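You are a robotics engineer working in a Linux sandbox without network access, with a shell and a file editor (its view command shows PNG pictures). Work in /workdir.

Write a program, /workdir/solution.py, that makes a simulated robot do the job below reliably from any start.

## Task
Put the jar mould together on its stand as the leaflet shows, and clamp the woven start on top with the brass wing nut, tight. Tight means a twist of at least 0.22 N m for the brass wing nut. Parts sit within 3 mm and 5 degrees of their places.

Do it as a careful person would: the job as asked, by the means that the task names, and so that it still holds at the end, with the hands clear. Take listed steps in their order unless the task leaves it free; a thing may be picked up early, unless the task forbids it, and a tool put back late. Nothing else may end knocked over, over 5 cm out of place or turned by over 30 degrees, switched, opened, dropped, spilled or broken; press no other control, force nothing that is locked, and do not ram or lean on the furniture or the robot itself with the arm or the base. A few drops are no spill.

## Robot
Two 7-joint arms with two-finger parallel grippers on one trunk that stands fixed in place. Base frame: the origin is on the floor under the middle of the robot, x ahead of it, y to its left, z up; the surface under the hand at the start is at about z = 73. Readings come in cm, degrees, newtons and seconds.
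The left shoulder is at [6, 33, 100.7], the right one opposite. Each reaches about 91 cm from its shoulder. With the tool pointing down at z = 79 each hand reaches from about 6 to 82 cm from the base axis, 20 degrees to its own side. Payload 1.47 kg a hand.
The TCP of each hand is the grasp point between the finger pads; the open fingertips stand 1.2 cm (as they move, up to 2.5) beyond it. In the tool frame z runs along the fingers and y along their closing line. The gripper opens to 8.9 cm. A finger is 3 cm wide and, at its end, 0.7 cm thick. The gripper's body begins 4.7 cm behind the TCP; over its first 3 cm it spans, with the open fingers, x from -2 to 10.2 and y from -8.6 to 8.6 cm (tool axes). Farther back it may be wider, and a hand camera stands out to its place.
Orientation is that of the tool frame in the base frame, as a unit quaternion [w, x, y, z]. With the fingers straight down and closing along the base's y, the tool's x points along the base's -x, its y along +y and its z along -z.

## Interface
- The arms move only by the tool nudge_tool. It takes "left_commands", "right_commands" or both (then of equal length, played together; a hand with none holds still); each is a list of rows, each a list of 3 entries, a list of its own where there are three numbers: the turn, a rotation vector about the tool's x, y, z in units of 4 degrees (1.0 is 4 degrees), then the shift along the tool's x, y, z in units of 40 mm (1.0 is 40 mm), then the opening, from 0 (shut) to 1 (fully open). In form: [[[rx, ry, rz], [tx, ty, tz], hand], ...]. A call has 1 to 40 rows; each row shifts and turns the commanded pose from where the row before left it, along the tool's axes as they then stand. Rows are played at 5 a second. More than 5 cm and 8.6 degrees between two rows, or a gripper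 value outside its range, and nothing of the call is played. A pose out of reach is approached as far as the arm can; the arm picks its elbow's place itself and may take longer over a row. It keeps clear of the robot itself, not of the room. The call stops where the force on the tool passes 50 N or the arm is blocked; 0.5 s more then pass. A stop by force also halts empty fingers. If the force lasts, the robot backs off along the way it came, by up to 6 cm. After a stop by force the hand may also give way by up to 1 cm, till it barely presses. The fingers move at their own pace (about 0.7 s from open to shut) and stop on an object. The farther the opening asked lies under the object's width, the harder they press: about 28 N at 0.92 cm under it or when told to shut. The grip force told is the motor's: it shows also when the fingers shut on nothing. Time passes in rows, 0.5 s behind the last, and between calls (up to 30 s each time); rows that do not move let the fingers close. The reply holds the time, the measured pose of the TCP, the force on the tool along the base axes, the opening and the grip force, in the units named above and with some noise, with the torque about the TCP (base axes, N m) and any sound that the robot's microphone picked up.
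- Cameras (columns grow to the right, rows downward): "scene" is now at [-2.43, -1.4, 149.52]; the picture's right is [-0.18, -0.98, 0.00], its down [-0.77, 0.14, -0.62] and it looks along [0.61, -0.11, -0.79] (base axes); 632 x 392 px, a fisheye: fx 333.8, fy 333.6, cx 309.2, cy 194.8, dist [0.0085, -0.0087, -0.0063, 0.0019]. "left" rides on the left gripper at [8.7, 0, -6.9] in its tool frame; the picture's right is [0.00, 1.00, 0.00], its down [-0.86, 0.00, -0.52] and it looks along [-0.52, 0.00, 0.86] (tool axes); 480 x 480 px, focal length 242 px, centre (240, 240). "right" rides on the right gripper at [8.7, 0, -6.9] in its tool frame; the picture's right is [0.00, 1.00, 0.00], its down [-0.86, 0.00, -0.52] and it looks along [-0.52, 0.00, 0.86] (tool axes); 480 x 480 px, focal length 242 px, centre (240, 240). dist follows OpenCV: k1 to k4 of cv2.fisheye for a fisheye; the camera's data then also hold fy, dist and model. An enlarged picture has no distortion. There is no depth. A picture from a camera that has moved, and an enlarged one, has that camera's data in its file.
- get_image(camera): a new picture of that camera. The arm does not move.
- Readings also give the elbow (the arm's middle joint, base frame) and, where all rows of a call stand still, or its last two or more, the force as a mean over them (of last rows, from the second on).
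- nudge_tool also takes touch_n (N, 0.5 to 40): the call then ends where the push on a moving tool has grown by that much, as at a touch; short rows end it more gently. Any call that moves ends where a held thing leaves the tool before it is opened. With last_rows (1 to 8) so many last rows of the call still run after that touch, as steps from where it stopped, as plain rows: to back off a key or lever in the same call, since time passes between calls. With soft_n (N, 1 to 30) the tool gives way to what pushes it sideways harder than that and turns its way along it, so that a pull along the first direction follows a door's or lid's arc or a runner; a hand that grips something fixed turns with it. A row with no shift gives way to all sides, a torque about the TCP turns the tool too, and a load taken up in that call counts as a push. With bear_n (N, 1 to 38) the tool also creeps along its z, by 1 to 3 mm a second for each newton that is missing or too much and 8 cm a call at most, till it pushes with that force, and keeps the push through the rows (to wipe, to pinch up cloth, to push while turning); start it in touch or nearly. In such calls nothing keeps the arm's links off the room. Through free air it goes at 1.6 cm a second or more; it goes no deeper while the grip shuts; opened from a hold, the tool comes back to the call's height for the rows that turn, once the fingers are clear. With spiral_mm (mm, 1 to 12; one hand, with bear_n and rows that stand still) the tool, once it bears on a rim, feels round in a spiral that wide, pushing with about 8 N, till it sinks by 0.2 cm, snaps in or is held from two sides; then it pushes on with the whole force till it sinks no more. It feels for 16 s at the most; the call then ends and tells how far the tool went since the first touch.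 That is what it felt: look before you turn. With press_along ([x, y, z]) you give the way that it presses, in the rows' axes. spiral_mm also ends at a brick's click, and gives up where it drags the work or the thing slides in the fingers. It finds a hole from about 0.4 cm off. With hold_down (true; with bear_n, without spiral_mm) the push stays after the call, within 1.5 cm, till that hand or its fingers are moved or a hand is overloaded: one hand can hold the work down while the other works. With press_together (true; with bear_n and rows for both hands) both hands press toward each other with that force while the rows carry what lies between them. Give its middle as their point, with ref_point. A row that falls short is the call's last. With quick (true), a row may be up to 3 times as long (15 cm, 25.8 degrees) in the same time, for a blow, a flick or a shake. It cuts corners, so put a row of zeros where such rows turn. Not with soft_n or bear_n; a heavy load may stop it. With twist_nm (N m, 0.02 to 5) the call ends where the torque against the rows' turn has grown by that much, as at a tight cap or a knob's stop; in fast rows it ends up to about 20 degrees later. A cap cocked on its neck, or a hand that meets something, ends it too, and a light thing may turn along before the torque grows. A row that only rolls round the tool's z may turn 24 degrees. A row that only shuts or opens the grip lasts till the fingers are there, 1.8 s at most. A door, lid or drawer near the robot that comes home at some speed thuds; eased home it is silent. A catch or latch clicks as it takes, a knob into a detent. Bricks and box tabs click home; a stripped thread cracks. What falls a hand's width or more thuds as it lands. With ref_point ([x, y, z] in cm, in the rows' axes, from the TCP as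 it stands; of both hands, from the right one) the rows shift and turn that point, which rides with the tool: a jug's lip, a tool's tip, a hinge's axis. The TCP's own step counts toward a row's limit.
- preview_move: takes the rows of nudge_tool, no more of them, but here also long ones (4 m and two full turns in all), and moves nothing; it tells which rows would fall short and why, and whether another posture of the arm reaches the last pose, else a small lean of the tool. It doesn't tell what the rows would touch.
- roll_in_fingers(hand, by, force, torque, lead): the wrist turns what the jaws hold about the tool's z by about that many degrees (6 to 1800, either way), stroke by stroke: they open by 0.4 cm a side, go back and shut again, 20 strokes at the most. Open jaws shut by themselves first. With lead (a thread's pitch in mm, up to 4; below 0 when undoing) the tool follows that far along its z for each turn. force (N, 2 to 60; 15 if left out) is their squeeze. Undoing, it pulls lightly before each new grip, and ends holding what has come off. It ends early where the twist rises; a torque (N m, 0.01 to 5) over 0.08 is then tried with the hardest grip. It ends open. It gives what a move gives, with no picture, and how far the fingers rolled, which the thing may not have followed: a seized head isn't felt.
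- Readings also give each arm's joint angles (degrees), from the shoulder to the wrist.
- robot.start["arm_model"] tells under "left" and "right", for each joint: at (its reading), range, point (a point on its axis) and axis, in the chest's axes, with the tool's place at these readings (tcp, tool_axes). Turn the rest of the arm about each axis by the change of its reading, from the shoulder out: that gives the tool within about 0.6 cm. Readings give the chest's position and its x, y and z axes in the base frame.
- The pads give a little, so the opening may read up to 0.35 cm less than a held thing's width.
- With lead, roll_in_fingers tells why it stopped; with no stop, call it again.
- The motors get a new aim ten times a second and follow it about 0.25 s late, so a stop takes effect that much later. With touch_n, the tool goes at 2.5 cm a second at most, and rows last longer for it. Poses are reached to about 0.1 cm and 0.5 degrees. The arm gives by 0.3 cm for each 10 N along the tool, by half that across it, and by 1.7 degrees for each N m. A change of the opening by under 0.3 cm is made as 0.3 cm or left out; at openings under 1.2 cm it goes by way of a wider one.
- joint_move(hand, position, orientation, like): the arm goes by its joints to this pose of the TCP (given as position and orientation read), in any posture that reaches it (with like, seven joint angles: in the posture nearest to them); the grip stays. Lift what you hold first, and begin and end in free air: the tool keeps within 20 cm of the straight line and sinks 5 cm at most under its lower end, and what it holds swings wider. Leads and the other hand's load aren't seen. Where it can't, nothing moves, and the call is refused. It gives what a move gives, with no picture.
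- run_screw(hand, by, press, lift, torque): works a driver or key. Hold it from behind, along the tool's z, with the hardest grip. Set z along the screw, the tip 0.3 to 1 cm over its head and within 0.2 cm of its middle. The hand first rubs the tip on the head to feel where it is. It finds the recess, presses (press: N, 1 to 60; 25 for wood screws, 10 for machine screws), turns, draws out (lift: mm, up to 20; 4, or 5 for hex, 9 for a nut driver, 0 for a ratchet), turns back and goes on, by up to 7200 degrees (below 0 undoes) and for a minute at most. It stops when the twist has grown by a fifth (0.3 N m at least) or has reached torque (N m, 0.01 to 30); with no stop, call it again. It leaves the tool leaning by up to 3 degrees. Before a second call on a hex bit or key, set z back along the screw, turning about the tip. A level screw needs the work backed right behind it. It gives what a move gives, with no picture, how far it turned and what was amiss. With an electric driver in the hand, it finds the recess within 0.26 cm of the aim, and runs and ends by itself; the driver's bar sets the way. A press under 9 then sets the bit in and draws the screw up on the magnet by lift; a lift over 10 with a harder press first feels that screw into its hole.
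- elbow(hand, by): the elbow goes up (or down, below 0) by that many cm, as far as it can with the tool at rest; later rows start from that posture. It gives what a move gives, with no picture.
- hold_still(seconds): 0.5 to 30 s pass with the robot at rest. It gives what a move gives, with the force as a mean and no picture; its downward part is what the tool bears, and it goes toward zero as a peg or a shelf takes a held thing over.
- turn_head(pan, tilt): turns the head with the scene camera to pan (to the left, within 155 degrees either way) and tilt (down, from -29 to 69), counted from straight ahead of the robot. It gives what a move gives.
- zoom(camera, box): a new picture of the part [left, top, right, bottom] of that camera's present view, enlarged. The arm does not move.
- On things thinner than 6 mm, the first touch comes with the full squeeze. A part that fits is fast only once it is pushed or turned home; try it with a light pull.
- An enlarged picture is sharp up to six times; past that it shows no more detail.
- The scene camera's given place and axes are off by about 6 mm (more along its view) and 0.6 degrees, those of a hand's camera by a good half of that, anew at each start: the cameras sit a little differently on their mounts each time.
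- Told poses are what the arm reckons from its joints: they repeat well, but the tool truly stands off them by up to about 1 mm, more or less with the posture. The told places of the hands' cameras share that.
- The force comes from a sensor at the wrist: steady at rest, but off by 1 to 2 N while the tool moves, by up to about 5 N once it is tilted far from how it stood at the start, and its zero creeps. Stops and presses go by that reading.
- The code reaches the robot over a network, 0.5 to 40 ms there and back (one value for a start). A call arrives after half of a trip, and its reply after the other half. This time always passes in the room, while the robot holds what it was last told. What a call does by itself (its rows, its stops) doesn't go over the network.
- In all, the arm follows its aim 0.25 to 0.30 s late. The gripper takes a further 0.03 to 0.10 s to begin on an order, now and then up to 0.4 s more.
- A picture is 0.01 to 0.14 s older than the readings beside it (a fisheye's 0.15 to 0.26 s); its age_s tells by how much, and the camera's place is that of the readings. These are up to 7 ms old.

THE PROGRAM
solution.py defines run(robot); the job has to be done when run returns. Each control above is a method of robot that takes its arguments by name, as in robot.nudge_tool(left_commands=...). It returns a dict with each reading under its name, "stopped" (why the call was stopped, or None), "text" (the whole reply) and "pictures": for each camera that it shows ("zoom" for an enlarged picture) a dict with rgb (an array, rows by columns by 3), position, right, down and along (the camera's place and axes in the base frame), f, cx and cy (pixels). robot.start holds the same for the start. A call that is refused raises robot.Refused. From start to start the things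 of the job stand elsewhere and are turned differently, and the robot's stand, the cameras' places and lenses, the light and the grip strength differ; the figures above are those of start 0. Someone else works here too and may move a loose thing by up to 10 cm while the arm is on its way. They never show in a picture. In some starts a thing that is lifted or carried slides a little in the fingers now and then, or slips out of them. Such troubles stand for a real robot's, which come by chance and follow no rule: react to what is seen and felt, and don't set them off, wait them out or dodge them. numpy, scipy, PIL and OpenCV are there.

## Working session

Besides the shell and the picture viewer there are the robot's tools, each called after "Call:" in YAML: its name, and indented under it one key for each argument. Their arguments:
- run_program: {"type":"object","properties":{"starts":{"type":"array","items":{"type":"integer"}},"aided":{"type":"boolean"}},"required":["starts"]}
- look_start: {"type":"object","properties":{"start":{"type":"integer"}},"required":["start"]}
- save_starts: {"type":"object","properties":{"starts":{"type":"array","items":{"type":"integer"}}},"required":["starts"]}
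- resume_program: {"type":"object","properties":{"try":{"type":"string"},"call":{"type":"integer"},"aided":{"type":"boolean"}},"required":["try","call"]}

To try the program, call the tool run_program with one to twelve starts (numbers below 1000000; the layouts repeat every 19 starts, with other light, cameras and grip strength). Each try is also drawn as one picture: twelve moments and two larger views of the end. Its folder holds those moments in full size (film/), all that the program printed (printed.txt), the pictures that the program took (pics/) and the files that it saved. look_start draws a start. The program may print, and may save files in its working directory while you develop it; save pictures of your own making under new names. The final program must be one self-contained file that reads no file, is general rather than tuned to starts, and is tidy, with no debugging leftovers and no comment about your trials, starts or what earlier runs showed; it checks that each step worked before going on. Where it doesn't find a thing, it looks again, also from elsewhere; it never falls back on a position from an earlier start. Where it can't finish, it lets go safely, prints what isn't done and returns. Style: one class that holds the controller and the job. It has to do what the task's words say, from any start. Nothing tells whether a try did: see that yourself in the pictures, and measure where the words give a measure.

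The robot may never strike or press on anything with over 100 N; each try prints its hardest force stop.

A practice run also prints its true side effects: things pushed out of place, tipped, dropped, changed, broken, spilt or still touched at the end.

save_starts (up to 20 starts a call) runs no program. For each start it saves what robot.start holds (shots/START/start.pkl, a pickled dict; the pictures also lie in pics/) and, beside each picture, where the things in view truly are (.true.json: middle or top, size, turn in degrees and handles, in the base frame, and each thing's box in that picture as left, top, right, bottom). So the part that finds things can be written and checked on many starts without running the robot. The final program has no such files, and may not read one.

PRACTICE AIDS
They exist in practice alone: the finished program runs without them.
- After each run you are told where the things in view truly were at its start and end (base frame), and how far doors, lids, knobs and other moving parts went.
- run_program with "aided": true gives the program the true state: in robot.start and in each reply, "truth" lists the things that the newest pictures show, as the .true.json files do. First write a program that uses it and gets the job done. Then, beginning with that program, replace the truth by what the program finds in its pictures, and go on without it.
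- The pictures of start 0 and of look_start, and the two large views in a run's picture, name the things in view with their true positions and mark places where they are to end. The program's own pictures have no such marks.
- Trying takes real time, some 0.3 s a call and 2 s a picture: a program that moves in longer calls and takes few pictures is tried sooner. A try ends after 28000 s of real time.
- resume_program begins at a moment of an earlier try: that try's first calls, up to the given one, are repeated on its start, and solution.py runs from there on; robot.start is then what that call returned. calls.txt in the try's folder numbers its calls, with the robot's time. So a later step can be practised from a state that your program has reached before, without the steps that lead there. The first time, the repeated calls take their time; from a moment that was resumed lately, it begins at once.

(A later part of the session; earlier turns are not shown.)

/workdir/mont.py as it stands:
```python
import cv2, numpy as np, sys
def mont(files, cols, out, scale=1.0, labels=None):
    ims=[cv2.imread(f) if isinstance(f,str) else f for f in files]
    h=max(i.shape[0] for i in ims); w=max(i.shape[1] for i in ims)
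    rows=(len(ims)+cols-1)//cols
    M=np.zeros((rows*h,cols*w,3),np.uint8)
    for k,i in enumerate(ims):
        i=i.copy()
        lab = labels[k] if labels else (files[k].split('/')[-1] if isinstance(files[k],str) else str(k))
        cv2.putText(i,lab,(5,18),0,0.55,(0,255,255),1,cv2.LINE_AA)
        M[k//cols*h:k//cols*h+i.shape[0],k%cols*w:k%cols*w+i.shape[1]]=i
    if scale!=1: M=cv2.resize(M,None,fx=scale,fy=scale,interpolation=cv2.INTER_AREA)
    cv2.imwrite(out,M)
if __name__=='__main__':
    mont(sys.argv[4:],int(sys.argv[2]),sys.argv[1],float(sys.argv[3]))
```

```bash
cd /workdir; cat src/b_vision.py
```

```text
# ---------------------------------------------------------------- pictures

# Brightness and two differences of colour; the colours count more, so that shadows count less.
CHANNELS = np.array([[.33, .33, .33], [1, -1, 0], [0, .7, -.7]], np.float32)


def make_view(picture, camera, mount, error, fingers):
    """A picture made ready for matching. error is the camera's correction in its mount's axes."""
    rgb = picture['rgb'].astype(np.float32)
    logs = np.log(cv2.GaussianBlur(rgb, (0, 0), 1.5) + 6)
    tint = logs[..., :2] - logs[..., 1:]
    green = (tint[..., 0] < -0.08) & (tint[..., 1] > -0.05)
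    table = np.median(tint[green], axis=0) if green.mean() > 0.01 else np.array([-0.25, 0.12])
    return Record(image=cv2.GaussianBlur(np.sqrt(rgb) @ CHANNELS.T, (0, 0), 0.8), tint=tint - table,
                  told=camera_pose(picture), f=picture['f'], size=np.array(rgb.shape[1::-1]),
                  middle=np.array([picture['cx'], picture['cy']]), camera=camera, mount=mount,
                  error=error, nudge=np.zeros(6), fingers=fingers)


def camera_pose(picture):
    return frame(*(np.array(picture[key], float) for key in ('right', 'down', 'along', 'position')))


def eye_of(view):
    error = view.error + view.nudge
    return view.mount @ pose(error[:3], error[3:]) @ inv(view.mount) @ view.told


def project(view, points):
    local = apply(inv(eye_of(view)), points)
    return view.middle + view.f * local[..., :2] / np.maximum(local[..., 2:], 0.5)


def ray_point(view, pixel, z):
    """Where the ray through a pixel is at the height z."""
    eye = eye_of(view)
    ray = eye[:3, :3] @ np.append((pixel - view.middle) / view.f, 1)
    return eye[:3, 3] + ray * (z - eye[2, 3]) / min(ray[2], -0.05)


def pixels_per_cm(view, point):
    return view.f / max(apply(inv(eye_of(view)), point)[2], 1)


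def in_picture(view, pixels):
    return ((pixels > 3) & (pixels < view.size - 4)).all(-1)


def sample(image, pixels):
    return cv2.remap(image, pixels.astype(np.float32), None, cv2.INTER_LINEAR,
                     borderMode=cv2.BORDER_REPLICATE)


def likeness(tint, colour):
    """How like a colour these tints are, from 0 to 1."""
    off = (tint - colour) / (0.06 + 0.2 * colour[0], 0.1 + 0.35 * abs(colour[1]))
    return np.exp(-0.5 * dot(off, off))


def in_sight(thing, points, eye, others):
    """Which of these points of a thing none of the others hides from the eye."""
    seen = np.ones(len(points), bool)
    line = centre_of(thing) - eye
    for other in others:
        aside = centre_of(other) - eye
        aside -= line * np.clip(aside @ line / (line @ line), 0, 1)
        if other is not thing and norm(aside) < other.kind.radius + thing.kind.radius:
            local = apply(inv(other.pose), np.vstack([eye, points]))
            for body in other.kind.bodies:
                seen &= ~hides(body, local[1:], local[0], other.kind.radius / 60)
    return seen


def facing(kind, points, eye):
    """Which of these points the thing itself does not hide, all in its own frame."""
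    return ~np.any([hides(body, points, eye, 0.02) for body in kind.bodies], axis=0)


def outline(thing, view, others, count):
    """About so many points on the edges that a thing shows in a view."""
    kind, eye = thing.kind, eye_of(view)[:3, 3]
    local = apply(inv(thing.pose), eye)
    sight = local - kind.ends[:, 0]
    one, other = dot(kind.one, sight) > 0, dot(kind.other, sight) > 0
    rims, creases = kind.ends[one != other], kind.ends[one & other & (dot(kind.one, kind.other) < .8)]
    ends = np.vstack([creases, rims, kind.lines])
    along = ends[:, 1] - ends[:, 0]
    total = np.cumsum(norm(along, axis=1))
    marks = (np.arange(count) + 0.5) * total[-1] / count
    which = np.searchsorted(total, marks)
    points = ends[which, 1] - unit(along[which]) * (total[which] - marks)[:, None]
    shown = facing(kind, points, local)
    points, which = apply(thing.pose, points[shown]), which[shown]
    planes = unit(np.cross(along[which] @ thing.pose[:3, :3].T, points - eye))
    pixels, beside = project(view, np.array([points, points + 0.01 * planes]))
    ahead = unit(project(view, points + 0.01 * along[which] @ thing.pose[:3, :3].T) - pixels)
    normals = ahead[:, ::-1] * (1, -1)
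    seen = in_picture(view, pixels) & in_sight(thing, points, eye, others + view.fingers)
    return Record(points=points[seen], pixels=pixels[seen], normals=normals[seen],
                  planes=(planes * 0.01 / (dot(beside - pixels, normals)[:, None] + 1e-9))[seen],
                  weights=np.where(which[seen] < len(creases), 0.4, 1.0), share=seen.mean())


def skin_pixels(thing, view, others):
    """Pixels on the surface that a thing shows in a view."""
    kind, eye = thing.kind, eye_of(view)[:3, 3]
    points = kind.skin[::len(kind.skin) // 120 + 1]
    points = apply(thing.pose, points[facing(kind, points, apply(inv(thing.pose), eye))])
    pixels = project(view, points)
    return pixels[in_picture(view, pixels) & in_sight(thing, points, eye, others + view.fingers)]


def edge_offsets(view, edges, reach):
    """How many pixels across each edge point the picture has an edge, and where it has one."""
    steps = np.arange(-reach - 1.5, reach + 1.6, 0.5)
    across = edges.pixels[:, None] + steps[:, None] * edges.normals[:, None]
    tangents = edges.normals[:, None, ::-1] * (1, -1)
    profiles = sum(sample(view.image, across + side * tangents) for side in (-1.5, 0, 1.5)) / 3
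    slopes = norm(profiles[:, 2:] - profiles[:, :-2], axis=2)
    before, here, after, steps = slopes[:, :-2], slopes[:, 1:-1], slopes[:, 2:], steps[2:-2]
    peaks = (here >= before) & (here > after) & (here > 0.14)
    best = (peaks * np.minimum(here, 0.8) * np.exp(-(steps / reach) ** 2)).argmax(1)
    chosen = np.arange(len(best)), best
    bend = (before - 2 * here + after)[chosen] - 1e-9
    return steps[best] + 0.25 * (before - after)[chosen] / bend, peaks[chosen]


def quality(thing, view, others):
    """How well a view bears out a thing's pose and colour, from 0 to 1."""
    edges, skin = outline(thing, view, others, 240), skin_pixels(thing, view, others)
    if len(edges.pixels) < 12 or len(skin) < 4:
        return 0.0
    near = max(1.2, thing.kind.radius * pixels_per_cm(view, centre_of(thing)) / 70)
    offsets, found = edge_offsets(view, edges, 2 * near)
    support = np.average(found & (abs(offsets) < near), weights=edges.weights)
    colour = likeness(sample(view.tint, skin[None]), thing.kind.colour).mean()
    return support * min(1, colour / 0.4) * min(1, edges.share / 0.4)


def belief(thing, shift, turn, axes=np.eye(4)):
    """That a thing is where it is thought to be, give or take so much along and about these axes."""
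    spread = np.concatenate([np.broadcast_to(shift, 3), np.broadcast_to(turn, 3)])
    both = np.kron(np.eye(2), axes[:3, :3])
    return Record(thing=thing, pose=thing.pose, firmness=both @ np.diag(spread ** -2.0) @ both.T)


def fit(beliefs, views, others, shares=(0.1, 0.05, 0.025, 0.012), cameras=()):
    """Moves things onto the edges in the views, and corrects the named cameras along with them."""
    count = len(beliefs) + (len(cameras) + len(views) if cameras else 0)
    slots = [slice(6 * i, 6 * i + 6) for i in range(count)]
    errors = [next(v.error for v in views if v.camera == camera) for camera in cameras]
    corrections = errors + [view.nudge for view in views if cameras]
    spreads = [(0.6, 0.6)] * len(cameras) + [(0.05, 0.08)] * len(views)
    for share in shares:
        rows, offsets, widths = [np.zeros((0, 6 * count))], [[]], [[]]
        for k, view in enumerate(views):
            for slot, thing in zip(slots, (b.thing for b in beliefs)):
                size = thing.kind.radius * pixels_per_cm(view, centre_of(thing))
                edges = outline(thing, view, others, int(np.clip(3 * size, 60, 400)))
                if len(edges.pixels) < 6:
                    continue
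                reach = np.clip(share * size, 1.5 + 25 * share, 2 + 160 * share)
                offset, found = edge_offsets(view, edges, reach)
                points, planes = edges.points[found], edges.planes[found]
                planes = planes / dot(planes, planes)[:, None]
                row = np.zeros((len(points), 6 * count))
                row[:, slot] = np.c_[planes, np.radians(np.cross(points - centre_of(thing), planes))]
                if cameras:
                    axes, lever = view.mount[:3, :3], points - view.mount[:3, 3]
                    for i in (cameras.index(view.camera), len(cameras) + k):
                        row[:, slots[len(beliefs) + i]] = -np.c_[
                            planes @ axes, np.radians(np.cross(lever, planes)) @ axes]
                rows.append(row)
                offsets.append(offset[found])
                widths.append(np.full(len(points), reach / 3))
        rows, offsets, widths = map(np.concatenate, (rows, offsets, widths))
        firmness, drift = np.zeros((6 * count, 6 * count)), np.zeros(6 * count)
        for slot, b in zip(slots, beliefs):
            firmness[slot, slot] = b.firmness
            drift[slot] = np.r_[centre_of(b.thing) - apply(b.pose, b.thing.kind.centre),
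                                turn_between(b.pose, b.thing.pose)]
        for slot, correction, spread in zip(slots[len(beliefs):], corrections, spreads):
            firmness[slot, slot], drift[slot] = np.diag(np.repeat(spread, 3) ** -2.0), correction
        step = np.zeros(6 * count)
        for _ in range(5):
            weights = 0.25 / (widths ** 2 + (offsets - rows @ step) ** 2)
            step = np.linalg.solve(rows.T @ (rows * weights[:, None]) + firmness,
                                   rows.T @ (weights * offsets) - firmness @ drift)
        for slot, thing in zip(slots, (b.thing for b in beliefs)):
            thing.pose = moved(turned(thing.pose, step[slot][3:], centre_of(thing)), step[slot][:3])
        for slot, correction in zip(slots[len(beliefs):], corrections):
            correction += step[slot]


def edge_maps(view, middle, half, scale):
    """Around a pixel, at a reduced scale: how clear an edge runs in each of eight directions."""
    steps = np.arange(-half, half + 1) / scale
    pixels = middle + np.stack(np.meshgrid(steps, steps), -1)
    image = sample(cv2.GaussianBlur(view.image, (0, 0), 0.45 / scale), pixels)
    down, right = np.gradient(image, axis=(0, 1))
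    total = dot(down, down) + dot(right, right) + 0.18 ** 2
    maps = []
    for cos, sin, _ in map(heading, np.arange(8) * 22.5):
        slope = cos * right + sin * down
        clear = (dot(slope, slope) / total).astype(np.float32) ** 3
        maps.append(cv2.GaussianBlur(cv2.dilate(clear, np.ones((2, 2))), (0, 0), 1.0))
    return np.array(maps) - 0.7 * np.mean(maps, axis=0), pixels


def map_windows(maps, pixels, layers, reach):
    """For points given from the maps' middle, the maps' values at every shift within reach."""
    windows = sliding_window_view(maps, (2 * reach + 1,) * 2, axis=(1, 2))
    u, v = np.clip(np.round(pixels + maps.shape[1] // 2 - reach), 0, windows.shape[1] - 1).astype(int).T
    return windows[layers, v, u]


def directions(normals):
    return np.round(np.degrees(np.arctan2(normals[:, 1], normals[:, 0])) / 22.5).astype(int) % 8


def match(kind, poses, view, others, within):
    """Slides each pose sideways, within so many cm, to where it suits a view best; best first."""
    centre = np.mean([apply(T, kind.centre) for T in poses], axis=0)
    middle, per_cm = project(view, centre), pixels_per_cm(view, centre)
    scale = min(1.0, 36 / (kind.radius * per_cm))
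    reach = int(within * per_cm * scale) + 1
    maps, pixels = edge_maps(view, middle, reach + int(1.5 * kind.radius * per_cm * scale), scale)
    colour = likeness(sample(view.tint, pixels), kind.colour).astype(np.float32)[None]
    matches = []
    for T in poses:
        thing = Record(kind=kind, pose=T)
        edges, skin = outline(thing, view, others, 110), skin_pixels(thing, view, others)
        if len(edges.pixels) < 10 or len(skin) < 4:
            continue
        scores = map_windows(maps, (edges.pixels - middle) * scale, directions(edges.normals), reach)
        scores = np.tensordot(edges.weights, scores, 1) / (edges.weights.sum() + 8)
        scores += 0.3 * map_windows(colour, (skin - middle) * scale, 0, reach).mean(0)
        shift = (np.array(np.unravel_index(scores.argmax(), scores.shape))[::-1] - reach) / scale
        old = centre_of(thing)
        new = ray_point(view, project(view, old) + shift, old[2])
        matches.append((scores.max(), moved(T, new - old)))
    return sorted(matches, key=lambda m: -m[0])


def line_up(view, things):
    """Turns a view's camera until the things' edges fall on the picture's, all at once."""
    edges = [outline(thing, view, things, 120) for thing in things]
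    pixels, normals = (np.vstack([getattr(e, key) for e in edges]) for key in ('pixels', 'normals'))
    scale, reach = min(1, 240 / view.f), 24
    maps, _ = edge_maps(view, view.size / 2, reach + int(view.size.max() * scale / 2), scale)
    scores = map_windows(maps, (pixels - view.size / 2) * scale, directions(normals), reach).sum(0)
    down, right = (np.array(np.unravel_index(scores.argmax(), scores.shape)) - reach) / scale
    view.nudge[3:] += np.degrees([down / view.f, -right / view.f, 0])


def coloured_spots(kind, view, others, count):
    """The pixels around which a view shows most of a kind's colour that no other thing explains."""
    amount = likeness(view.tint, kind.colour).astype(np.float32)
    for other in others + view.fingers:
        for body in other.kind.bodies:
            pixels = project(view, apply(other.pose, body.corners)).clip(-3000, 3000)
            cv2.fillConvexPoly(amount, cv2.convexHull(pixels.round().astype(np.int32)), 0)
    size = kind.radius * pixels_per_cm(view, ray_point(view, view.size / 2, 75))
    amount = cv2.GaussianBlur(cv2.resize(amount, None, fx=.25, fy=.25, interpolation=cv2.INTER_AREA),
                              (0, 0), size / 7)
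    spots = []
    for _ in range(count):
        _, most, _, where = cv2.minMaxLoc(amount)
        if most < 0.03:
            break
        spots.append(4 * np.array(where) + 1.5)
        cv2.circle(amount, where, int(size / 4) + 1, 0, -1)
    return spots


def sightings(kind, view, others, places, poses, within, tries=4):
    """Fits of a kind near these places (on what it would rest), each with its quality; best first."""
    matches = []
    for place in places:
        around = [moved(T, place - apply(T, kind.centre) * (1, 1, 0)) for T in poses]
        matches += match(kind, around, view, others, within)[:tries]
    found = []
    for _, T in sorted(matches, key=lambda m: -m[0])[:3 * tries]:
        thing = Record(kind=kind, pose=T)
        fit([belief(thing, (2, 2, 0.6), (4, 4, 10))], [view], others)
        found.append((quality(thing, view, others), thing.pose))
    return sorted(found, key=lambda f: -f[0])
```

```bash
cd /workdir; cat src/c_arm.py; cat lib.py
```

```text
# ---------------------------------------------------------------- the arms and the room they need

SIDE = {'left': 1, 'right': -1}
SHOULDER = {hand: np.array([6, 33 * side, 100.7]) for hand, side in SIDE.items()}
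WRIST_BACK, WRIST_OFFSET, ARM_LENGTH = 24.7, 7.6, 64.9
MOST_TILT, MOST_ROLL = 63, 158

CELL = 0.2
MAP_CORNER, MAP_SHAPE = np.array([0, -100]), (600, 1000)
LEEWAYS = ((0, 0.03), (0.6, 0.6), (1.2, 1.4), (2.4, 3.0))    # sideways and upward, by level

HAND_BODY = surface([box((-2.2, 3.2), (-5.2, 5.2), (-16, -4.7)), box((-5.5, -2), (-1.5, 1.5), (-12.5, -8)),
                     box((8, 11), (-1.4, 1.4), (-10, -6.4)), box((3, 8), (-.5, .5), (-12, -9)),
                     lathe((4, -22), (4, -16))], 1.8)


def tip_reach(gap):
    """How far the fingertips stand beyond the TCP; they swing forward as they shut."""
    return np.sqrt(5.5 ** 2 - (np.asarray(gap) / 2 - 0.9) ** 2) - 3.0


def finger_points(gap, width):
    """Points, in the tool frame, on the room that the fingers sweep in shutting from gap to width."""
    gap, width = np.broadcast_arrays(np.asarray(gap, float), width)
    tip, inner, outer = tip_reach(width), width / 2 + 0.1, gap / 2
    section = [(inner, tip), ((inner + outer) / 2 + 0.35, tip), (outer + 0.7, tip),
               (inner, tip - 1.2), (outer + 1.3, tip - 1.2), (outer + 1.3, tip - 2.8),
               (outer + 1.3, tip - 4.4)]
    knuckle, elbow = 5.5 + 0.35 * gap, -3.6 - 0.37 * gap
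    linkage = [(knuckle, elbow), ((knuckle + outer + 1.3) / 2, (elbow + tip - 4.4) / 2)]
    points = [(x + 0 * y, side * y, z) for side in (-1, 1)
              for xs, corners in ((np.linspace(-1.55, 1.55, 6), section), ((-1, 1), linkage))
              for x in xs for y, z in corners]
    return np.moveaxis(np.array(points), (0, 1), (-2, -1))


def finger_things(tool, gap):
    """The fingers as things that hide others from the hand's camera."""
    things = []
    for side in (-1, 1):
        inner, outer = side * gap / 2, side * (gap / 2 + 1.4)
        bodies = [box((-1.7, 1.7), (inner, outer), (-5, tip_reach(gap) + 0.1)),
                  box((-1.3, 1.3), (inner, side * 9), (-7, -2.5))]
        things.append(Record(pose=tool, kind=Record(bodies=bodies, centre=np.zeros(3), radius=5.0)))
    return things


def arm_state(hand, at, axis):
    """For tool places and directions: how many cm of reach are left, and the forearm's direction."""
    out = at - WRIST_BACK * axis - SHOULDER[hand]
    along = dot(out, axis)
    across = norm(out - along[..., None] * axis, axis=-1)
    spare = ARM_LENGTH - np.hypot(across - WRIST_OFFSET, along)
    elbow = np.sqrt(spare.clip(0, 30))[..., None] * np.array([0, 2.8 * SIDE[hand], 3.0])
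    return spare, unit(out - elbow)


def coordinates(hand, T):
    """Place, lean and roll of a tool. The roll is 0 in the middle of the last joint's range."""
    axis = T[..., :3, 2]
    _, forearm = arm_state(hand, T[..., :3, 3], axis)
    roll = -np.degrees(np.arctan2(dot(forearm, T[..., :3, 1]), dot(forearm, T[..., :3, 0])))
    return np.concatenate([T[..., :3, 3], axis[..., :2], roll[..., None]], -1)


def tool_at(hand, c):
    """The tool poses with these coordinates."""
    lean = c[..., 3:5]
    axis = np.concatenate([lean, -np.sqrt(1 - dot(lean, lean).clip(0, 0.99))[..., None]], -1)
    _, forearm = arm_state(hand, c[..., :3], axis)
    sideways, roll = unit(np.cross(axis, forearm)), np.radians(c[..., 5:])
    x = np.cos(roll) * np.cross(sideways, axis) + np.sin(roll) * sideways
    return frame(x, np.cross(axis, x), axis, c[..., :3])


def distance(a, b):
    """About how far the hand's outer parts move between two sets of coordinates."""
    change = a - b
    return norm(change[..., :3], axis=-1) + 15 * norm(change[..., 3:5], axis=-1) + 0.15 * abs(change[..., 5])


def between(a, b, step):
    return np.linspace(a, b, int(distance(a, b) / step) + 2)[1:]


def strain(hand, T, least_spare=0.8):
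    """What tool poses cost the arm; infinite where it cannot take them."""
    at, axis = T[..., :3, 3], T[..., :3, 2]
    spare, forearm = arm_state(hand, at, axis)
    tilt, bend = angle_between(axis, -Z), angle_between(axis, forearm)
    roll = abs(coordinates(hand, T)[..., 5])
    cost = ((tilt / 32) ** 2 + 0.3 * (3 - spare).clip(0) + (roll - 120).clip(0) / 30
            + (45 - bend).clip(0) / 10 + (bend - 125).clip(0) / 10)
    able = ((spare > least_spare) & (spare < 47) & (tilt < MOST_TILT) & (roll < MOST_ROLL)
            & (bend > 22) & (at[..., 0] - WRIST_BACK * axis[..., 0] > 14))
    return np.where(able, cost, np.inf)


def height_maps(things, table):
    """The height of whatever stands at each place, widened and raised by each level's leeway."""
    heights = np.full(MAP_SHAPE, table, np.float32)
    for thing in things:
        for body in thing.kind.bodies:
            corners = (apply(thing.pose, body.corners)[:, :2] - MAP_CORNER) / CELL
            low = corners.min(0).clip(0, MAP_SHAPE).astype(int)
            high = (corners.max(0) + 2).clip(0, MAP_SHAPE).astype(int)
            window = slice(low[0], high[0]), slice(low[1], high[1])
            cells = np.moveaxis(np.mgrid[window], 0, -1) * CELL + MAP_CORNER
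            planes = body.planes @ inv(thing.pose)
            rise = np.where(abs(planes[:, 2]) < 1e-6, 1e-6, planes[:, 2])
            level = -(cells @ planes[:, :2].T + planes[:, 3]) / rise
            top, bottom = level[..., rise > 0].min(-1), level[..., rise < 0].max(-1)
            heights[window] = np.maximum(heights[window], np.where(top >= bottom, top, table))
    sizes = [2 * round(sideways / CELL) + 1 for sideways, _ in LEEWAYS]
    return np.array([cv2.dilate(heights, cv2.getStructuringElement(cv2.MORPH_ELLIPSE, (size, size)))
                     + upward for size, (_, upward) in zip(sizes, LEEWAYS)])


def room(maps, level, points):
    """How high points are over a level's map."""
    cells = (points[..., :2] - MAP_CORNER) / CELL + 0.5
    i, j = (cells[..., k].clip(0, MAP_SHAPE[k] - 1).astype(np.int32) for k in (0, 1))
    return points[..., 2] - maps[level, i, j]


def is_free(maps, level, hand, tools, fingers, load=None):
    """For a stack of tool poses: whether the fingers, their load, the hand and the arm all have room."""
    level = np.broadcast_to(level, len(tools))[:, None]
    free = room(maps, level, apply(tools, fingers)).min(1) > 0
    if load is not None:
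        free &= room(maps, level, apply(tools, load)).min(1) > 0
    left = np.flatnonzero(free)
    for chunk in np.array_split(left, len(left) // 2000 + 1):
        T = tools[chunk]
        _, forearm = arm_state(hand, T[:, :3, 3], T[:, :3, 2])
        link = unit(forearm - dot(forearm, T[:, :3, 2])[:, None] * T[:, :3, 2])
        wrist = apply(T, -WRIST_BACK * Z)
        arm = np.stack([wrist - offset * link - back * forearm for offset, back in (
            (0, 0), (4, 0), (8, 0), (8, 4), (8, 8), (8, 12), (8, 16))], 1)
        free[chunk] = ((room(maps, level[chunk].clip(1), apply(T, HAND_BODY)).min(1) > 0)
                       & (room(maps, 3, arm).min(1) > 4))
    return free


def find_route(maps, hand, start, goal, gap, load=None):
    """Closely spaced tool poses from start to goal that keep clear of everything, or None."""
    ends = coordinates(hand, np.array([start, goal]))
    fingers, wish = finger_points(gap, gap), 3 if load is None else 2
    levels = [max((k for k in range(4) if is_free(maps, k, hand, T[None], fingers, load)[0]), default=-1)
              for T in (start, goal)]

    def passable(c):
        tools = tool_at(hand, c)
        near = distance(c[:, None], ends)
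        level = (levels + near / 3.5).min(1).clip(0, wish).astype(int)
        able = np.isfinite(strain(hand, tools, 0.4)) | (near[:, 0] < 5)
        return able & (is_free(maps, level, hand, tools, fingers, load) | (near[:, 0] < 0.8))

    chance, count = np.random.default_rng(0), 900
    progress = chance.uniform(-0.15, 1.15, (count, 1)) + chance.normal(0, 0.3, (count, 1)) * (0, 0, 0, 1, 1, 1)
    scatter = chance.normal(0, 1, (count, 6)) * (9, 9, 7, 0.1, 0.1, 8) * chance.uniform(0.1, 1.3, (count, 1))
    scatter[:, 2] = abs(scatter[:, 2])
    nodes = ends[0] + progress.clip(0, 1) * (ends[1] - ends[0]) + scatter
    nodes = np.vstack([ends[0], nodes[passable(nodes)][:350], ends[1]])
    lengths = distance(nodes[:, None], nodes) + 3
    if load is not None:
        height = room(maps, 0, apply(tool_at(hand, nodes), load)).min(1)
        lengths *= 1 + (height[:, None] + height).clip(0) / 40
    ahead, cost, came_from = 1.4 * lengths[-1], np.full(len(nodes), np.inf), {}
    cost[0], lengths[:, 0] = 0, np.inf
    for _ in range(1500):
        offers = cost[:, None] + lengths + ahead
        i, j = np.unravel_index(offers.argmin(), offers.shape)
        if np.isinf(offers[i, j]):
            break
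        if passable(between(nodes[i], nodes[j], 3.0)).all() and passable(between(nodes[i], nodes[j], 0.8)).all():
            cost[j], came_from[j] = cost[i] + lengths[i, j], i
            lengths[:, j] = np.inf
        lengths[i, j] = np.inf
        if np.isfinite(cost[-1]):
            legs = []
            while j:
                legs.insert(0, between(nodes[came_from[j]], nodes[j], 2.6))
                j = came_from[j]
            return tool_at(hand, np.vstack([part for leg in legs for part in (leg, leg[-1])]))
    return None


def rows_through(start, poses, opening, step, turn):
    """Rows for nudge_tool that lead from a pose through others in straight lines."""
    rows = []
    for goal in poses:
        shift, rotation = goal[:3, 3] - start[:3, 3], turn_between(start, goal)
        count = int(max(norm(shift) / step, norm(rotation) / turn)) + 1
        for k in range(count):
            axes = pose(turn=rotation * k / count)[:3, :3] @ start[:3, :3]
            rows.append([(rotation @ axes / count / 4).tolist(), (shift @ axes / count / 4).tolist(),
                         float(opening)])
        start = goal
    return rows


# ---------------------------------------------------------------- grips

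def list_grips(kind):
    """All the sound ways to hold a kind of part, as tool poses in the part's frame, with their costs."""
    cloud, found = surface(kind.bodies, 0.2), []
    asides, depths = (a.ravel() for a in np.meshgrid(np.arange(-3, 4) * 0.4, np.arange(0.1, 1.7, 0.12)))
    for family, way in enumerate(kind.pinches):
        middle, tip = way.patch.mean(0), tip_reach(way.width)
        for lean in (0, 10, -10, 20, -20, 30, -30, 45, -45, 58, -58):
            approach = apply(pose(turn=lean * way.closing), -Z)
            base = frame(np.cross(way.closing, approach), way.closing, approach, middle)
            points, patch = apply(inv(base), cloud), apply(inv(base), way.patch)
            beside = points[(abs(points[:, 1]) > way.width / 2 + 0.12) & (abs(points[:, 1]) < way.gap / 2 + 1.4)]
            for aside, depth in zip(asides, depths):
                covered = ((abs(patch[:, 0] - aside) < 1.35) & (patch[:, 2] < depth - 0.06)).mean()
                blocked = ((abs(beside[:, 0] - aside) < 1.62) & (beside[:, 2] < depth + 0.1)).any()
                if covered < 0.3 or blocked or points[:, 2].min() < depth - tip - 4.2:
                    continue
                tool = base @ pose((aside, 0, depth - tip))
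                cost = way.cost + 4 * (1 - covered) ** 2 + 0.15 * abs(aside) + 0.1 * abs(depth - 0.8)
                within = points[(abs(points[:, 0] - aside) < 2) & (abs(points[:, 1]) < way.gap / 2 + 1)]
                for flip in (0, 180):
                    found.append((tool @ pose(turn=flip * Z), cost, way.width, way.gap,
                                  depth - within[:, 2].min(), family, 1000 * family + 5 * lean + flip // 180,
                                  lean == 0 and abs(aside) < 0.1 and family == 0))
    keys = 'tool', 'cost', 'width', 'gap', 'depth', 'family', 'group', 'plain'
    return Record(**dict(zip(keys, map(np.array, zip(*found)))))


def twins(kind, T):
    """The poses in which a part looks the same as in this one."""
    return np.array([T @ pose(turn=a * Z) for a in np.arange(kind.symmetry) * 360 / kind.symmetry])


def grip_costs(maps, hand, grips, chosen, poses, way, slack):
    """What it costs to have the chosen grips on a part in each of these poses; by grip and pose.

    The hand must be able to come and go along its axis, and to take the part along the way.
    """
    costs = np.zeros((len(chosen), len(poses)))
    tools = poses @ grips.tool[chosen, None]
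    back = moved(tools, -tools[..., :3, 2] * (grips.depth[chosen, None, None] + 1.2))
    stations = [moved(tools, poses[:, :3, :3] @ offset if offset[0] else offset) for offset in np.array(way)]
    for T in (tools, back, *stations):
        costs = np.maximum(costs, strain(hand, T))
    for T, level in ((moved(tools, slack * Z), 0), ((tools + back) / 2 + slack * np.outer([0, 0, 1, 0], [0, 0, 0, 1]), 0),
                     (back, 0), *((station, 0) for station in stations)):
        rows, columns = np.nonzero(np.isfinite(costs))
        fingers = finger_points(grips.gap[chosen], grips.width[chosen])[rows]
        blocked = ~is_free(maps, level, hand, T[rows, columns], fingers)
        costs[rows[blocked], columns[blocked]] = np.inf
    return costs


def best_of_groups(grips, chosen, costs):
    """The positions, within chosen, of the cheapest grip of each sort."""
    order = np.argsort(costs)
    order = order[np.isfinite(costs[order])]
    return order[np.unique(grips.group[chosen[order]], return_index=True)[1]]

import json,pickle,glob,time,sys,os
exec(''.join(open(f).read() for f in sorted(glob.glob('/workdir/src/[a-y]_*.py'))))
from mont import mont
def picture(f):
    f=f[:-4] if f.endswith('.png') else f
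    d=json.load(open(f+'.json')); d['rgb']=cv2.imread(f+'.png')[...,::-1]; return d
def load(f,mount=None,error=None,camera='scene'):
    p=picture(f); v=make_view(p,camera,camera_pose(p) if mount is None else mount,np.zeros(6) if error is None else error,[]); v.rgb=p['rgb']; return v
def draw(v,things,k=1,col=(255,255,0),im=None):
    im=cv2.resize(np.ascontiguousarray(v.rgb[...,::-1]),None,fx=k,fy=k,interpolation=cv2.INTER_CUBIC) if im is None else im
    for t in things:
        for u,w in outline(t,v,things,int(np.clip(9*k*t.kind.radius*pixels_per_cm(v,centre_of(t)),100,3000))).pixels: im[int(round((w+.5)*k-.5)),int(round((u+.5)*k-.5))]=col
    return im
LAY={0:(54,-12),1:(69,-7),11:(69,-7),2:(59,-17),3:(49,-12),4:(54,-17),8:(54,-17),9:(54,-17),5:(49,-2),6:(59,-12),7:(64,-22),10:(54,-22),17:(54,-22),12:(49,-17),13:(64,-17),14:(59,-7),15:(49,-7),16:(64,-12),18:(54,-12)}
def world(n):
    S=np.array([*LAY[n%19],0.]); tr=json.load(open(f'/workdir/shots/{n%19}/pics/000_scene.true.json'))['things']
    g=lambda k:[t for t in tr if k in t['name']][0]
    W=[Record(kind=STAND,pose=pose(S+76.45*Z))]
    for k,s in ((WIDE,1),(NARROW,-1)):
        W+=[Record(kind=k,pose=pose(S+(5,s*y,75),180*Z)) for y in (17,26.5,36)]+[Record(kind=RACK,pose=pose(S+(5,s*26.5,75)))]
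    W+=[Record(kind=BOARD,pose=pose(S+(-11,-20,73))),Record(kind=DISC,pose=pose(S+(-11,-20,75.2)))]
    W+=[Record(kind=k,pose=pose([*g(nm)['centre'][:2],73])) for k,nm in ((CORE,'core'),(HOOP,'neck hoop'))]
    t=g('wing nut'); T=pose(turn=t['yaw']*Z)@pose(turn=t['tilt']*X)
    W+=[Record(kind=NUT,pose=moved(T,np.array(t['centre'])-apply(T,NUT.centre)) if t['tilt'] else pose([*t['centre'][:2],73.75],t['yaw']*Z))]
    return W
```

```bash
cd /workdir; cat t1.py; cat t2.py; cat mont.py; cat base.py | head -150; ls; ls runs; cat e19.py
```

```text
from lib import *
res={}
for n in (19,20,22,24,26,28,29,31,33,34,35,37):
    D=f'runs/022_start{n}/pics/'; m=camera_pose(picture(D+'005_scene')); e=np.zeros(6)
    V=[load(D+f'00{i}_zoom',m,e) for i in (7,8,9)]; W=world(n)
    t=time.time()
    for v in V: line_up(v,W)
    fit([belief(t_,.02,.3) for t_ in W],V,W,cameras=['scene'])
    for th in W:
        v=min(V,key=lambda v:norm(project(v,centre_of(th))-316)); sk=skin_pixels(th,v,W); ti=sample(v.tint,sk[None])[0]
        res.setdefault(th.kind.name,[]).append([*np.median(ti,0),*(np.percentile(ti,84,0)-np.percentile(ti,16,0))/2,likeness(ti,th.kind.colour).mean(),quality(th,v,W)])
    print(n,e.round(2),V[1].nudge.round(2),[round(r[-1][-1],2) for r in res.values()])
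    if n==37: mont([draw(v,W) for v in V[::-1]],3,'v/a.png',.9)
for k,r in res.items(): r=np.array(r); print(k.ljust(13),r.mean(0).round(2),r.min(0).round(2)[[0,1,4,5]],r.max(0).round(2)[:2])
from lib import *
for k in (WIDE,NARROW,CORE,HOOP,DISC,NUT):
    t=time.time(); g=list_grips(k); print(k.name,len(g.cost),np.bincount(g.family),len(set(g.group)),g.cost.min().round(2),g.plain.sum(),round(time.time()-t,2),len(k.cloud),len(k.skin))
print(len(HAND_BODY),finger_points(3,2).shape,finger_points([3,4],[2,3]).shape,tip_reach([8.9,5.6,1.4,.4]))
W=world(0); t=time.time(); maps=height_maps(W,73); print(time.time()-t)
for h,p,y,j in (('left',(41.85,19.93,108.6),0,-140),('right',(34.5,-18.5,117),0,-138),('right',(53,-45.8,84.9),-60,-109),('right',(41.45,-43,84.9),-60,-99),('right',(46,-33,84.9),-60,-116),('left',(24,50,112),90,-98),('right',(46,-65,112),0,139)):
    T=pose(p,y*Z)@pose(turn=180*Y); c=coordinates(h,T); print(c[5].round(),j,abs(tool_at(h,c)-T).max().round(5))
import cv2, numpy as np, sys
def mont(files, cols, out, scale=1.0, labels=None):
    ims=[cv2.imread(f) if isinstance(f,str) else f for f in files]
    h=max(i.shape[0] for i in ims); w=max(i.shape[1] for i in ims)
    rows=(len(ims)+cols-1)//cols
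    M=np.zeros((rows*h,cols*w,3),np.uint8)
    for k,i in enumerate(ims):
        i=i.copy()
        lab = labels[k] if labels else (files[k].split('/')[-1] if isinstance(files[k],str) else str(k))
        cv2.putText(i,lab,(5,18),0,0.55,(0,255,255),1,cv2.LINE_AA)
        M[k//cols*h:k//cols*h+i.shape[0],k%cols*w:k%cols*w+i.shape[1]]=i
    if scale!=1: M=cv2.resize(M,None,fx=scale,fy=scale,interpolation=cv2.INTER_AREA)
    cv2.imwrite(out,M)
if __name__=='__main__':
    mont(sys.argv[4:],int(sys.argv[2]),sys.argv[1],float(sys.argv[3]))
import numpy as np, cv2
from scipy.spatial.transform import Rotation as Rot

def quat_R(q):
    return Rot.from_quat([q[1], q[2], q[3], q[0]]).as_matrix()
def R_quat(R):
    x, y, z, w = Rot.from_matrix(R).as_quat()
    return [float(w), float(x), float(y), float(z)]
def rz(d): return Rot.from_euler('z', d, degrees=True).as_matrix()
def ry(d): return Rot.from_euler('y', d, degrees=True).as_matrix()
def rx(d): return Rot.from_euler('x', d, degrees=True).as_matrix()
DOWN = np.diag([-1., 1., -1.])
def down(yaw=0, pitch=0):
    """pitch>0: fingers point forward (away from the camera side)"""
    return rz(yaw) @ ry(-pitch) @ DOWN

class Ctl:
    def __init__(s, robot):
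        s.r = robot; s.last = robot.start
        s.open = {h: min(1, robot.start[h + '_finger_gap'] / 8.9) for h in ('left', 'right')}
    def pose(s, h):
        return np.array(s.last[h + '_position'], float), quat_R(s.last[h + '_orientation'])
    def rows(s, p, R, p1, R1, op, step=3.0, turn=7.0, n=None):
        rv = Rot.from_matrix(R.T @ R1).as_rotvec()
        if n is None:
            n = max(1, int(np.ceil(max(np.linalg.norm(p1 - p) / step, np.degrees(np.linalg.norm(rv)) / turn))))
        out = []; d = (p1 - p) / n; dR = Rot.from_rotvec(rv / n).as_matrix()
        for i in range(n):
            out.append([(np.degrees(rv / n) / 4).tolist(), (R.T @ d / 4).tolist(), float(op)])
            R = R @ dR
        return out
    def play(s, h, rows, **kw):
        for i in range(0, len(rows), 40):
            s.last = s.r.nudge_tool(**{h + '_commands': rows[i:i + 40]}, **kw)
            if s.last['stopped']: break
        return s.last
    def move(s, h, p1, R1=None, step=3.0, turn=7.0, **kw):
        p, R = s.pose(h)
        if R1 is None: R1 = R
        r = s.play(h, s.rows(p, R, np.array(p1, float), R1, s.open[h], step, turn), **kw)
        p, R = s.pose(h)
        print(h, 'to', np.round(p1, 2), 'err', np.round(p - p1, 2), np.round(np.degrees(Rot.from_matrix(R @ R1.T).as_rotvec()), 2), 'F', r[h + '_wrist_force'], r[h+'_wrist_torque'], 'gap', r[h + '_finger_gap'], r['stopped'], 't', r['time'], 'J', r[h+'_joint angles'])
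        return r
    def grip(s, h, cm, n=1):
        s.open[h] = float(np.clip(cm / 8.9, 0, 1))
        r = s.play(h, [[[0, 0, 0], [0, 0, 0], s.open[h]]] * n)
        print(h, 'grip', cm, r[h + '_finger_gap'], r[h + '_grip_force'], 'F', r[h + '_wrist_force'], r[h+'_wrist_torque'], r[h+'_position'], r['stopped'])
        return r
    def cam_at(s, h, target, dist, R, **kw):
        """put the hand camera so that it looks at target from dist"""
        al = R @ np.array([-0.52, 0, 0.855]); c = np.array(target) - dist * al
        return s.move(h, c - R @ np.array([8.7, 0, -6.9]), R, **kw)
    def zoom_on(s, h, P, cm, times=None):
        """zoom on world point P with a field of cm"""
        p, R = s.pose(h)
        c = p + R @ np.array([8.7, 0, -6.9])
        A = np.array([[0, 1, 0], [-0.857, 0, -0.515], [-0.515, 0, 0.857]]) @ R.T
        q = A @ (np.array(P) - c)
        u, v = 240 + 242 * q[:2] / q[2]
        half = max(40, 242 * cm / 2 / q[2])
        u = np.clip(u, half, 480 - half); v = np.clip(v, half, 480 - half)
        return s.r.zoom(camera=h, box=[int(round(u - half)), int(round(v - half)), int(round(u - half)) + int(2 * half), int(round(v - half)) + int(2 * half)])
    def goto(s, h, p1, R1=None, quiet=True, **kw):
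        """move, then correct on the millimetre grid"""
        p, R = s.pose(h)
        if R1 is None: R1 = R
        s.play(h, s.rows(p, R, np.array(p1, float), R1, s.open[h]), **kw)
        for i in range(2):
            p, R = s.pose(h); d = np.round(np.array(p1) - p, 1)
            if not d.any(): break
            s.shift(h, d)
    def shift(s, h, d, n=1, **kw):
        p, R = s.pose(h)
        return s.play(h, [[[0, 0, 0], (R.T @ np.array(d, float) / 4 / n).tolist(), s.open[h]]] * n, **kw)
    def st(s, h, tag=''):
        p, R = s.pose(h); r = s.last
        print(tag, p, np.degrees(Rot.from_matrix(R @ DOWN.T).as_euler('xyz')).round(1), 'F', r[h + '_wrist_force'], r[h + '_wrist_torque'], 'gap', r[h + '_finger_gap'], r['stopped'], r['time'], {k: v for k, v in r.items() if not k.startswith(('left', 'right', 'chest', 'head')) and k not in ('text', 'truth', 'pictures', 'time', 'stopped')} or '')
    def yaw_to(s, h, P, y0, y1, **kw):
        """move with an explicit (unwrapped) turn about the vertical"""
        p, R = s.pose(h); n = int(abs(y1 - y0) // 90) + 1; rows = []
        P = np.array(P, float); p0 = p
        for i in range(1, n + 1):
            p1 = p0 + (P - p0) * i / n; R1 = down(y0 + (y1 - y0) * i / n)
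            rows += s.rows(p, R, p1, R1, s.open[h], 3.5, 8); p, R = p1, R1
        s.play(h, rows, **kw); s.goto(h, P, down(y1))
    def truth(s, name):
        r = s.r.get_image(camera='scene')
        for t in r['truth']:
            if name in t['name']: print('   T', t['name'], t['centre'], t['yaw'], t['tilt'], t['foot_top_z'])
Q1.pkl
Q2.pkl
Q3.pkl
Q4.pkl
base.py
cal0.npy
cal0.py
e1.py
e10.py
e11.py
e12.py
e13.py
e14.py
e15.py
e16.py
e17.py
e18.py
e19.py
e2.py
e3.py
e4.py
e5.py
e6.py
e7.py
e8.py
e9.py
geo.py
lib.py
mk.sh
mont.py
off.py
pics
rect.py
runs
sf1.py
sf2.py
sf3.py
sf4.py
sf5.py
sf6.py
shapefit.py
shots
solution.py
src
start0
t1.py
t2.py
v
002_start0
003_start0
004_start0
004_start12
004_start9
005_start0
006_start0
007_start0
008_start0
009_start0
010_start5
011_start5
012_start5
013_start5
014_start0
014_start10
014_start12
014_start14
014_start15
014_start17
014_start2
014_start3
014_start4
014_start6
014_start8
014_start9
015_start15
016_start15
017_start15
018_start15
019_start15
020_start15
021_start0
022_start19
022_start20
022_start22
022_start24
022_start26
022_start28
022_start29
022_start31
022_start33
022_start34
022_start35
022_start37

import pickle
def run(robot):
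    c = Ctl(robot)
    c.move('left', [24, 50, 112], down(90)); c.move('right', [24, -50, 112], down(-90))
    robot.turn_head(pan=0, tilt=52)
    r = robot.get_image(camera='scene'); p = r['pictures']['scene']
    print({k: v for k, v in p.items() if k != 'rgb'})
    K = np.array([[p['f'], 0, p['cx']], [0, p['fy'], p['cy']], [0, 0, 1]]); A = np.array([p['right'], p['down'], p['along']])
    robot.zoom(camera='scene', box=[0, 0, 632, 392])
    for y in (-48, -12, 24):
        q = A @ (np.array([55, y, 76]) - p['position'])
        u, v = cv2.fisheye.projectPoints(q.reshape(1, 1, 3), np.zeros(3), np.zeros(3), K, np.array(p['dist']))[0].ravel()
        z = robot.zoom(camera='scene', box=[int(u - 95), int(v - 95), int(u + 95), int(v + 95)])['pictures']['zoom']
    print(z['rgb'].shape, z['f'])
    pickle.dump(r['truth'], open('truth.pkl', 'wb'))
    n = [t for t in r['truth'] if 'wing nut' in t['name']][0]
    if n['tilt'] > 30:
        N = np.array(n['centre'])
        c.move('right', [40, -45, 104], down(-60))
        for yaw in (-60, -150):
            c.cam_at('right', N, 20, down(yaw)); c.zoom_on('right', N, 12)
```

View /workdir/start0/pics/000_scene.png

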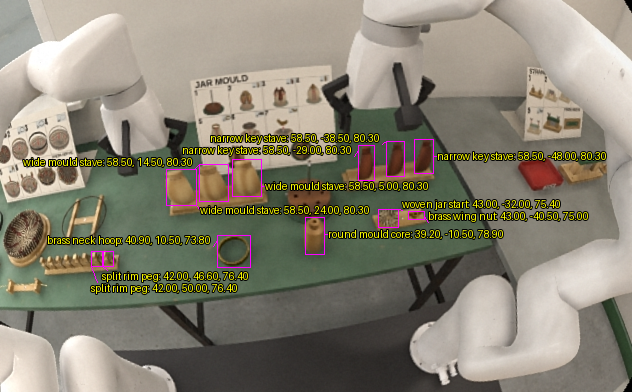

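```bash
cd /workdir; cat e16.py | head -80; echo ------; cat e17.py; echo ------; cat e18.py; cat mk.sh; python3 mont.py v/a.png 3 0.8 runs/022_start26/pics/00{9,8,7}_zoom.png runs/022_start37/pics/00{9,8,7}_zoom.png
```

```text
def run(robot):
    c = Ctl(robot); S = np.array([49, -7, 76.5])
    h = 'right'; c.open[h] = 7 / 8.9
    P = np.array([38, -35.5, 73.8 + 1.25 + 2.45])
    c.goto(h, [38, -35.5, 97]); c.grip(h, 3); c.goto(h, P + [0, 0, 6], down(-90))
    c.shift(h, [0, 0, -6], 6, touch_n=4); c.st(h, 'at nut'); c.grip(h, 0, 2); c.truth('nut')
    c.shift(h, [0, 0, 3], 3); c.st(h, 'lift'); c.shift(h, [0, 0, 15], 4)
    c.goto(h, [49, -7, 94.5]); c.truth('nut'); robot.get_image(camera=h); c.zoom_on(h, [49, -7, 91], 8)
    for off in ((0.4, 0), (0, 0.3), (-0.2, 0), (0, -0.2), (0.1, 0), (0, 0.1), (0, 0)):
        c.goto(h, [49.05 + off[0], -7.05 + off[1], 94.0])
        r = c.shift(h, [0, 0, -1.5], 10, touch_n=3); c.st(h, 'off %s' % (off,))
        if off != (0, 0): c.shift(h, [0, 0, 94.0 - c.pose(h)[0][2]], 3)
    c.truth('nut'); c.zoom_on(h, [49, -7, 90], 8)
    for k in range(2):
        r = c.play(h, [[[0, 0, 3], [0, 0, 0], 0]] * 10, bear_n=4, twist_nm=0.2); c.st(h, 'turn'); c.truth('nut')
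    print(c.last['text'][-500:])
------

def run(robot):
    c = Ctl(robot); h = 'right'; c.open[h] = 0
    R = lambda d, n, o: [[[0, 0, d / n / 4], [0, 0, 0], o]] * n
    def still():
        r = c.play(h, R(0, 3, 0)); return r[h + '_wrist_torque'][2]
    for k in range(14):
        c.play(h, R(0, 1, 0.66) + R(-180, 9, 0.66) + R(0, 2, 0.66) + R(0, 1, 0) + R(0, 2, 0))
        print('gap', c.last['right_finger_gap'], c.last['right_wrist_force'], end=' ')
        r = c.play(h, R(180, 18, 0), bear_n=3, twist_nm=0.1); c.st(h, 'turn %d' % k)
        if k % 3 == 0: c.truth('nut')
        if r['stopped']: break
    print(still()); c.truth('nut'); c.truth('woven')
    for k in range(30):
        c.play(h, R(3, 2, 0)); t = still(); c.st(h, 'tight')
        if abs(t) > 0.4 or c.last['stopped']: break
    c.truth('nut'); c.truth('woven')
    c.grip(h, 3); c.shift(h, [0, 0, 6], 3); c.truth('')
------

def run(robot):
    c = Ctl(robot); h = 'right'
    c.move('left', [30, 40, 112], down())
    c.move(h, [45, -30, 104], down(-30))
    N = np.array([43, -40.5, 75]); B = np.array([43, -36.5, 74]); K = np.array([59, -38.5, 75])
    y0 = -30
    for yaw, pitch, d in ((-30, 0, 20), (0, 30, 20), (-90, 0, 22), (-150, -15, 22), (-270, 10, 22)):
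        c.yaw_to(h, [42, -38, 100], y0, yaw); y0 = yaw
        c.cam_at(h, N, d, down(yaw, pitch)); c.zoom_on(h, N, 6); c.zoom_on(h, B, 20)
        c.move(h, [42, -38, 100], down(yaw))
    for yaw, pitch, d in ((-270, 0, 40), (-180, -10, 38), (-90, 0, 40), (-10, 15, 42)):
        c.yaw_to(h, [50, -38, 106], y0, yaw); y0 = yaw
        c.cam_at(h, K, d, down(yaw, pitch)); c.zoom_on(h, K, 36); c.zoom_on(h, K + [0, 13, 0], 12); c.zoom_on(h, K - [0, 13, 0], 12)
        c.move(h, [50, -38, 106], down(yaw))
    for P, yaw, pitch in (([45, -20, 110], -10, 30), ([55, -35, 112], 15, 10), ([60, -35, 115], -270, 0)):
        if yaw < -100: c.yaw_to(h, P, 15, yaw)
        c.move(h, P, down(yaw, pitch)); r = robot.get_image(camera=h)
        print([t for t in r['truth'] if 'leaf' in t['name']])
    c.move(h, [40, -18, 106], down(-270, 59))
    for yaw in (90, 180):
        c.yaw_to('left', [40, 14, 107], yaw - 90, yaw)
        for g in (8.9, 2):
            c.grip('left', g, 3); robot.get_image(camera=h)
    c.move('left', [40, 14, 97]); robot.get_image(camera=h)
#!/bin/bash
cat base.py $1 > solution.py
```

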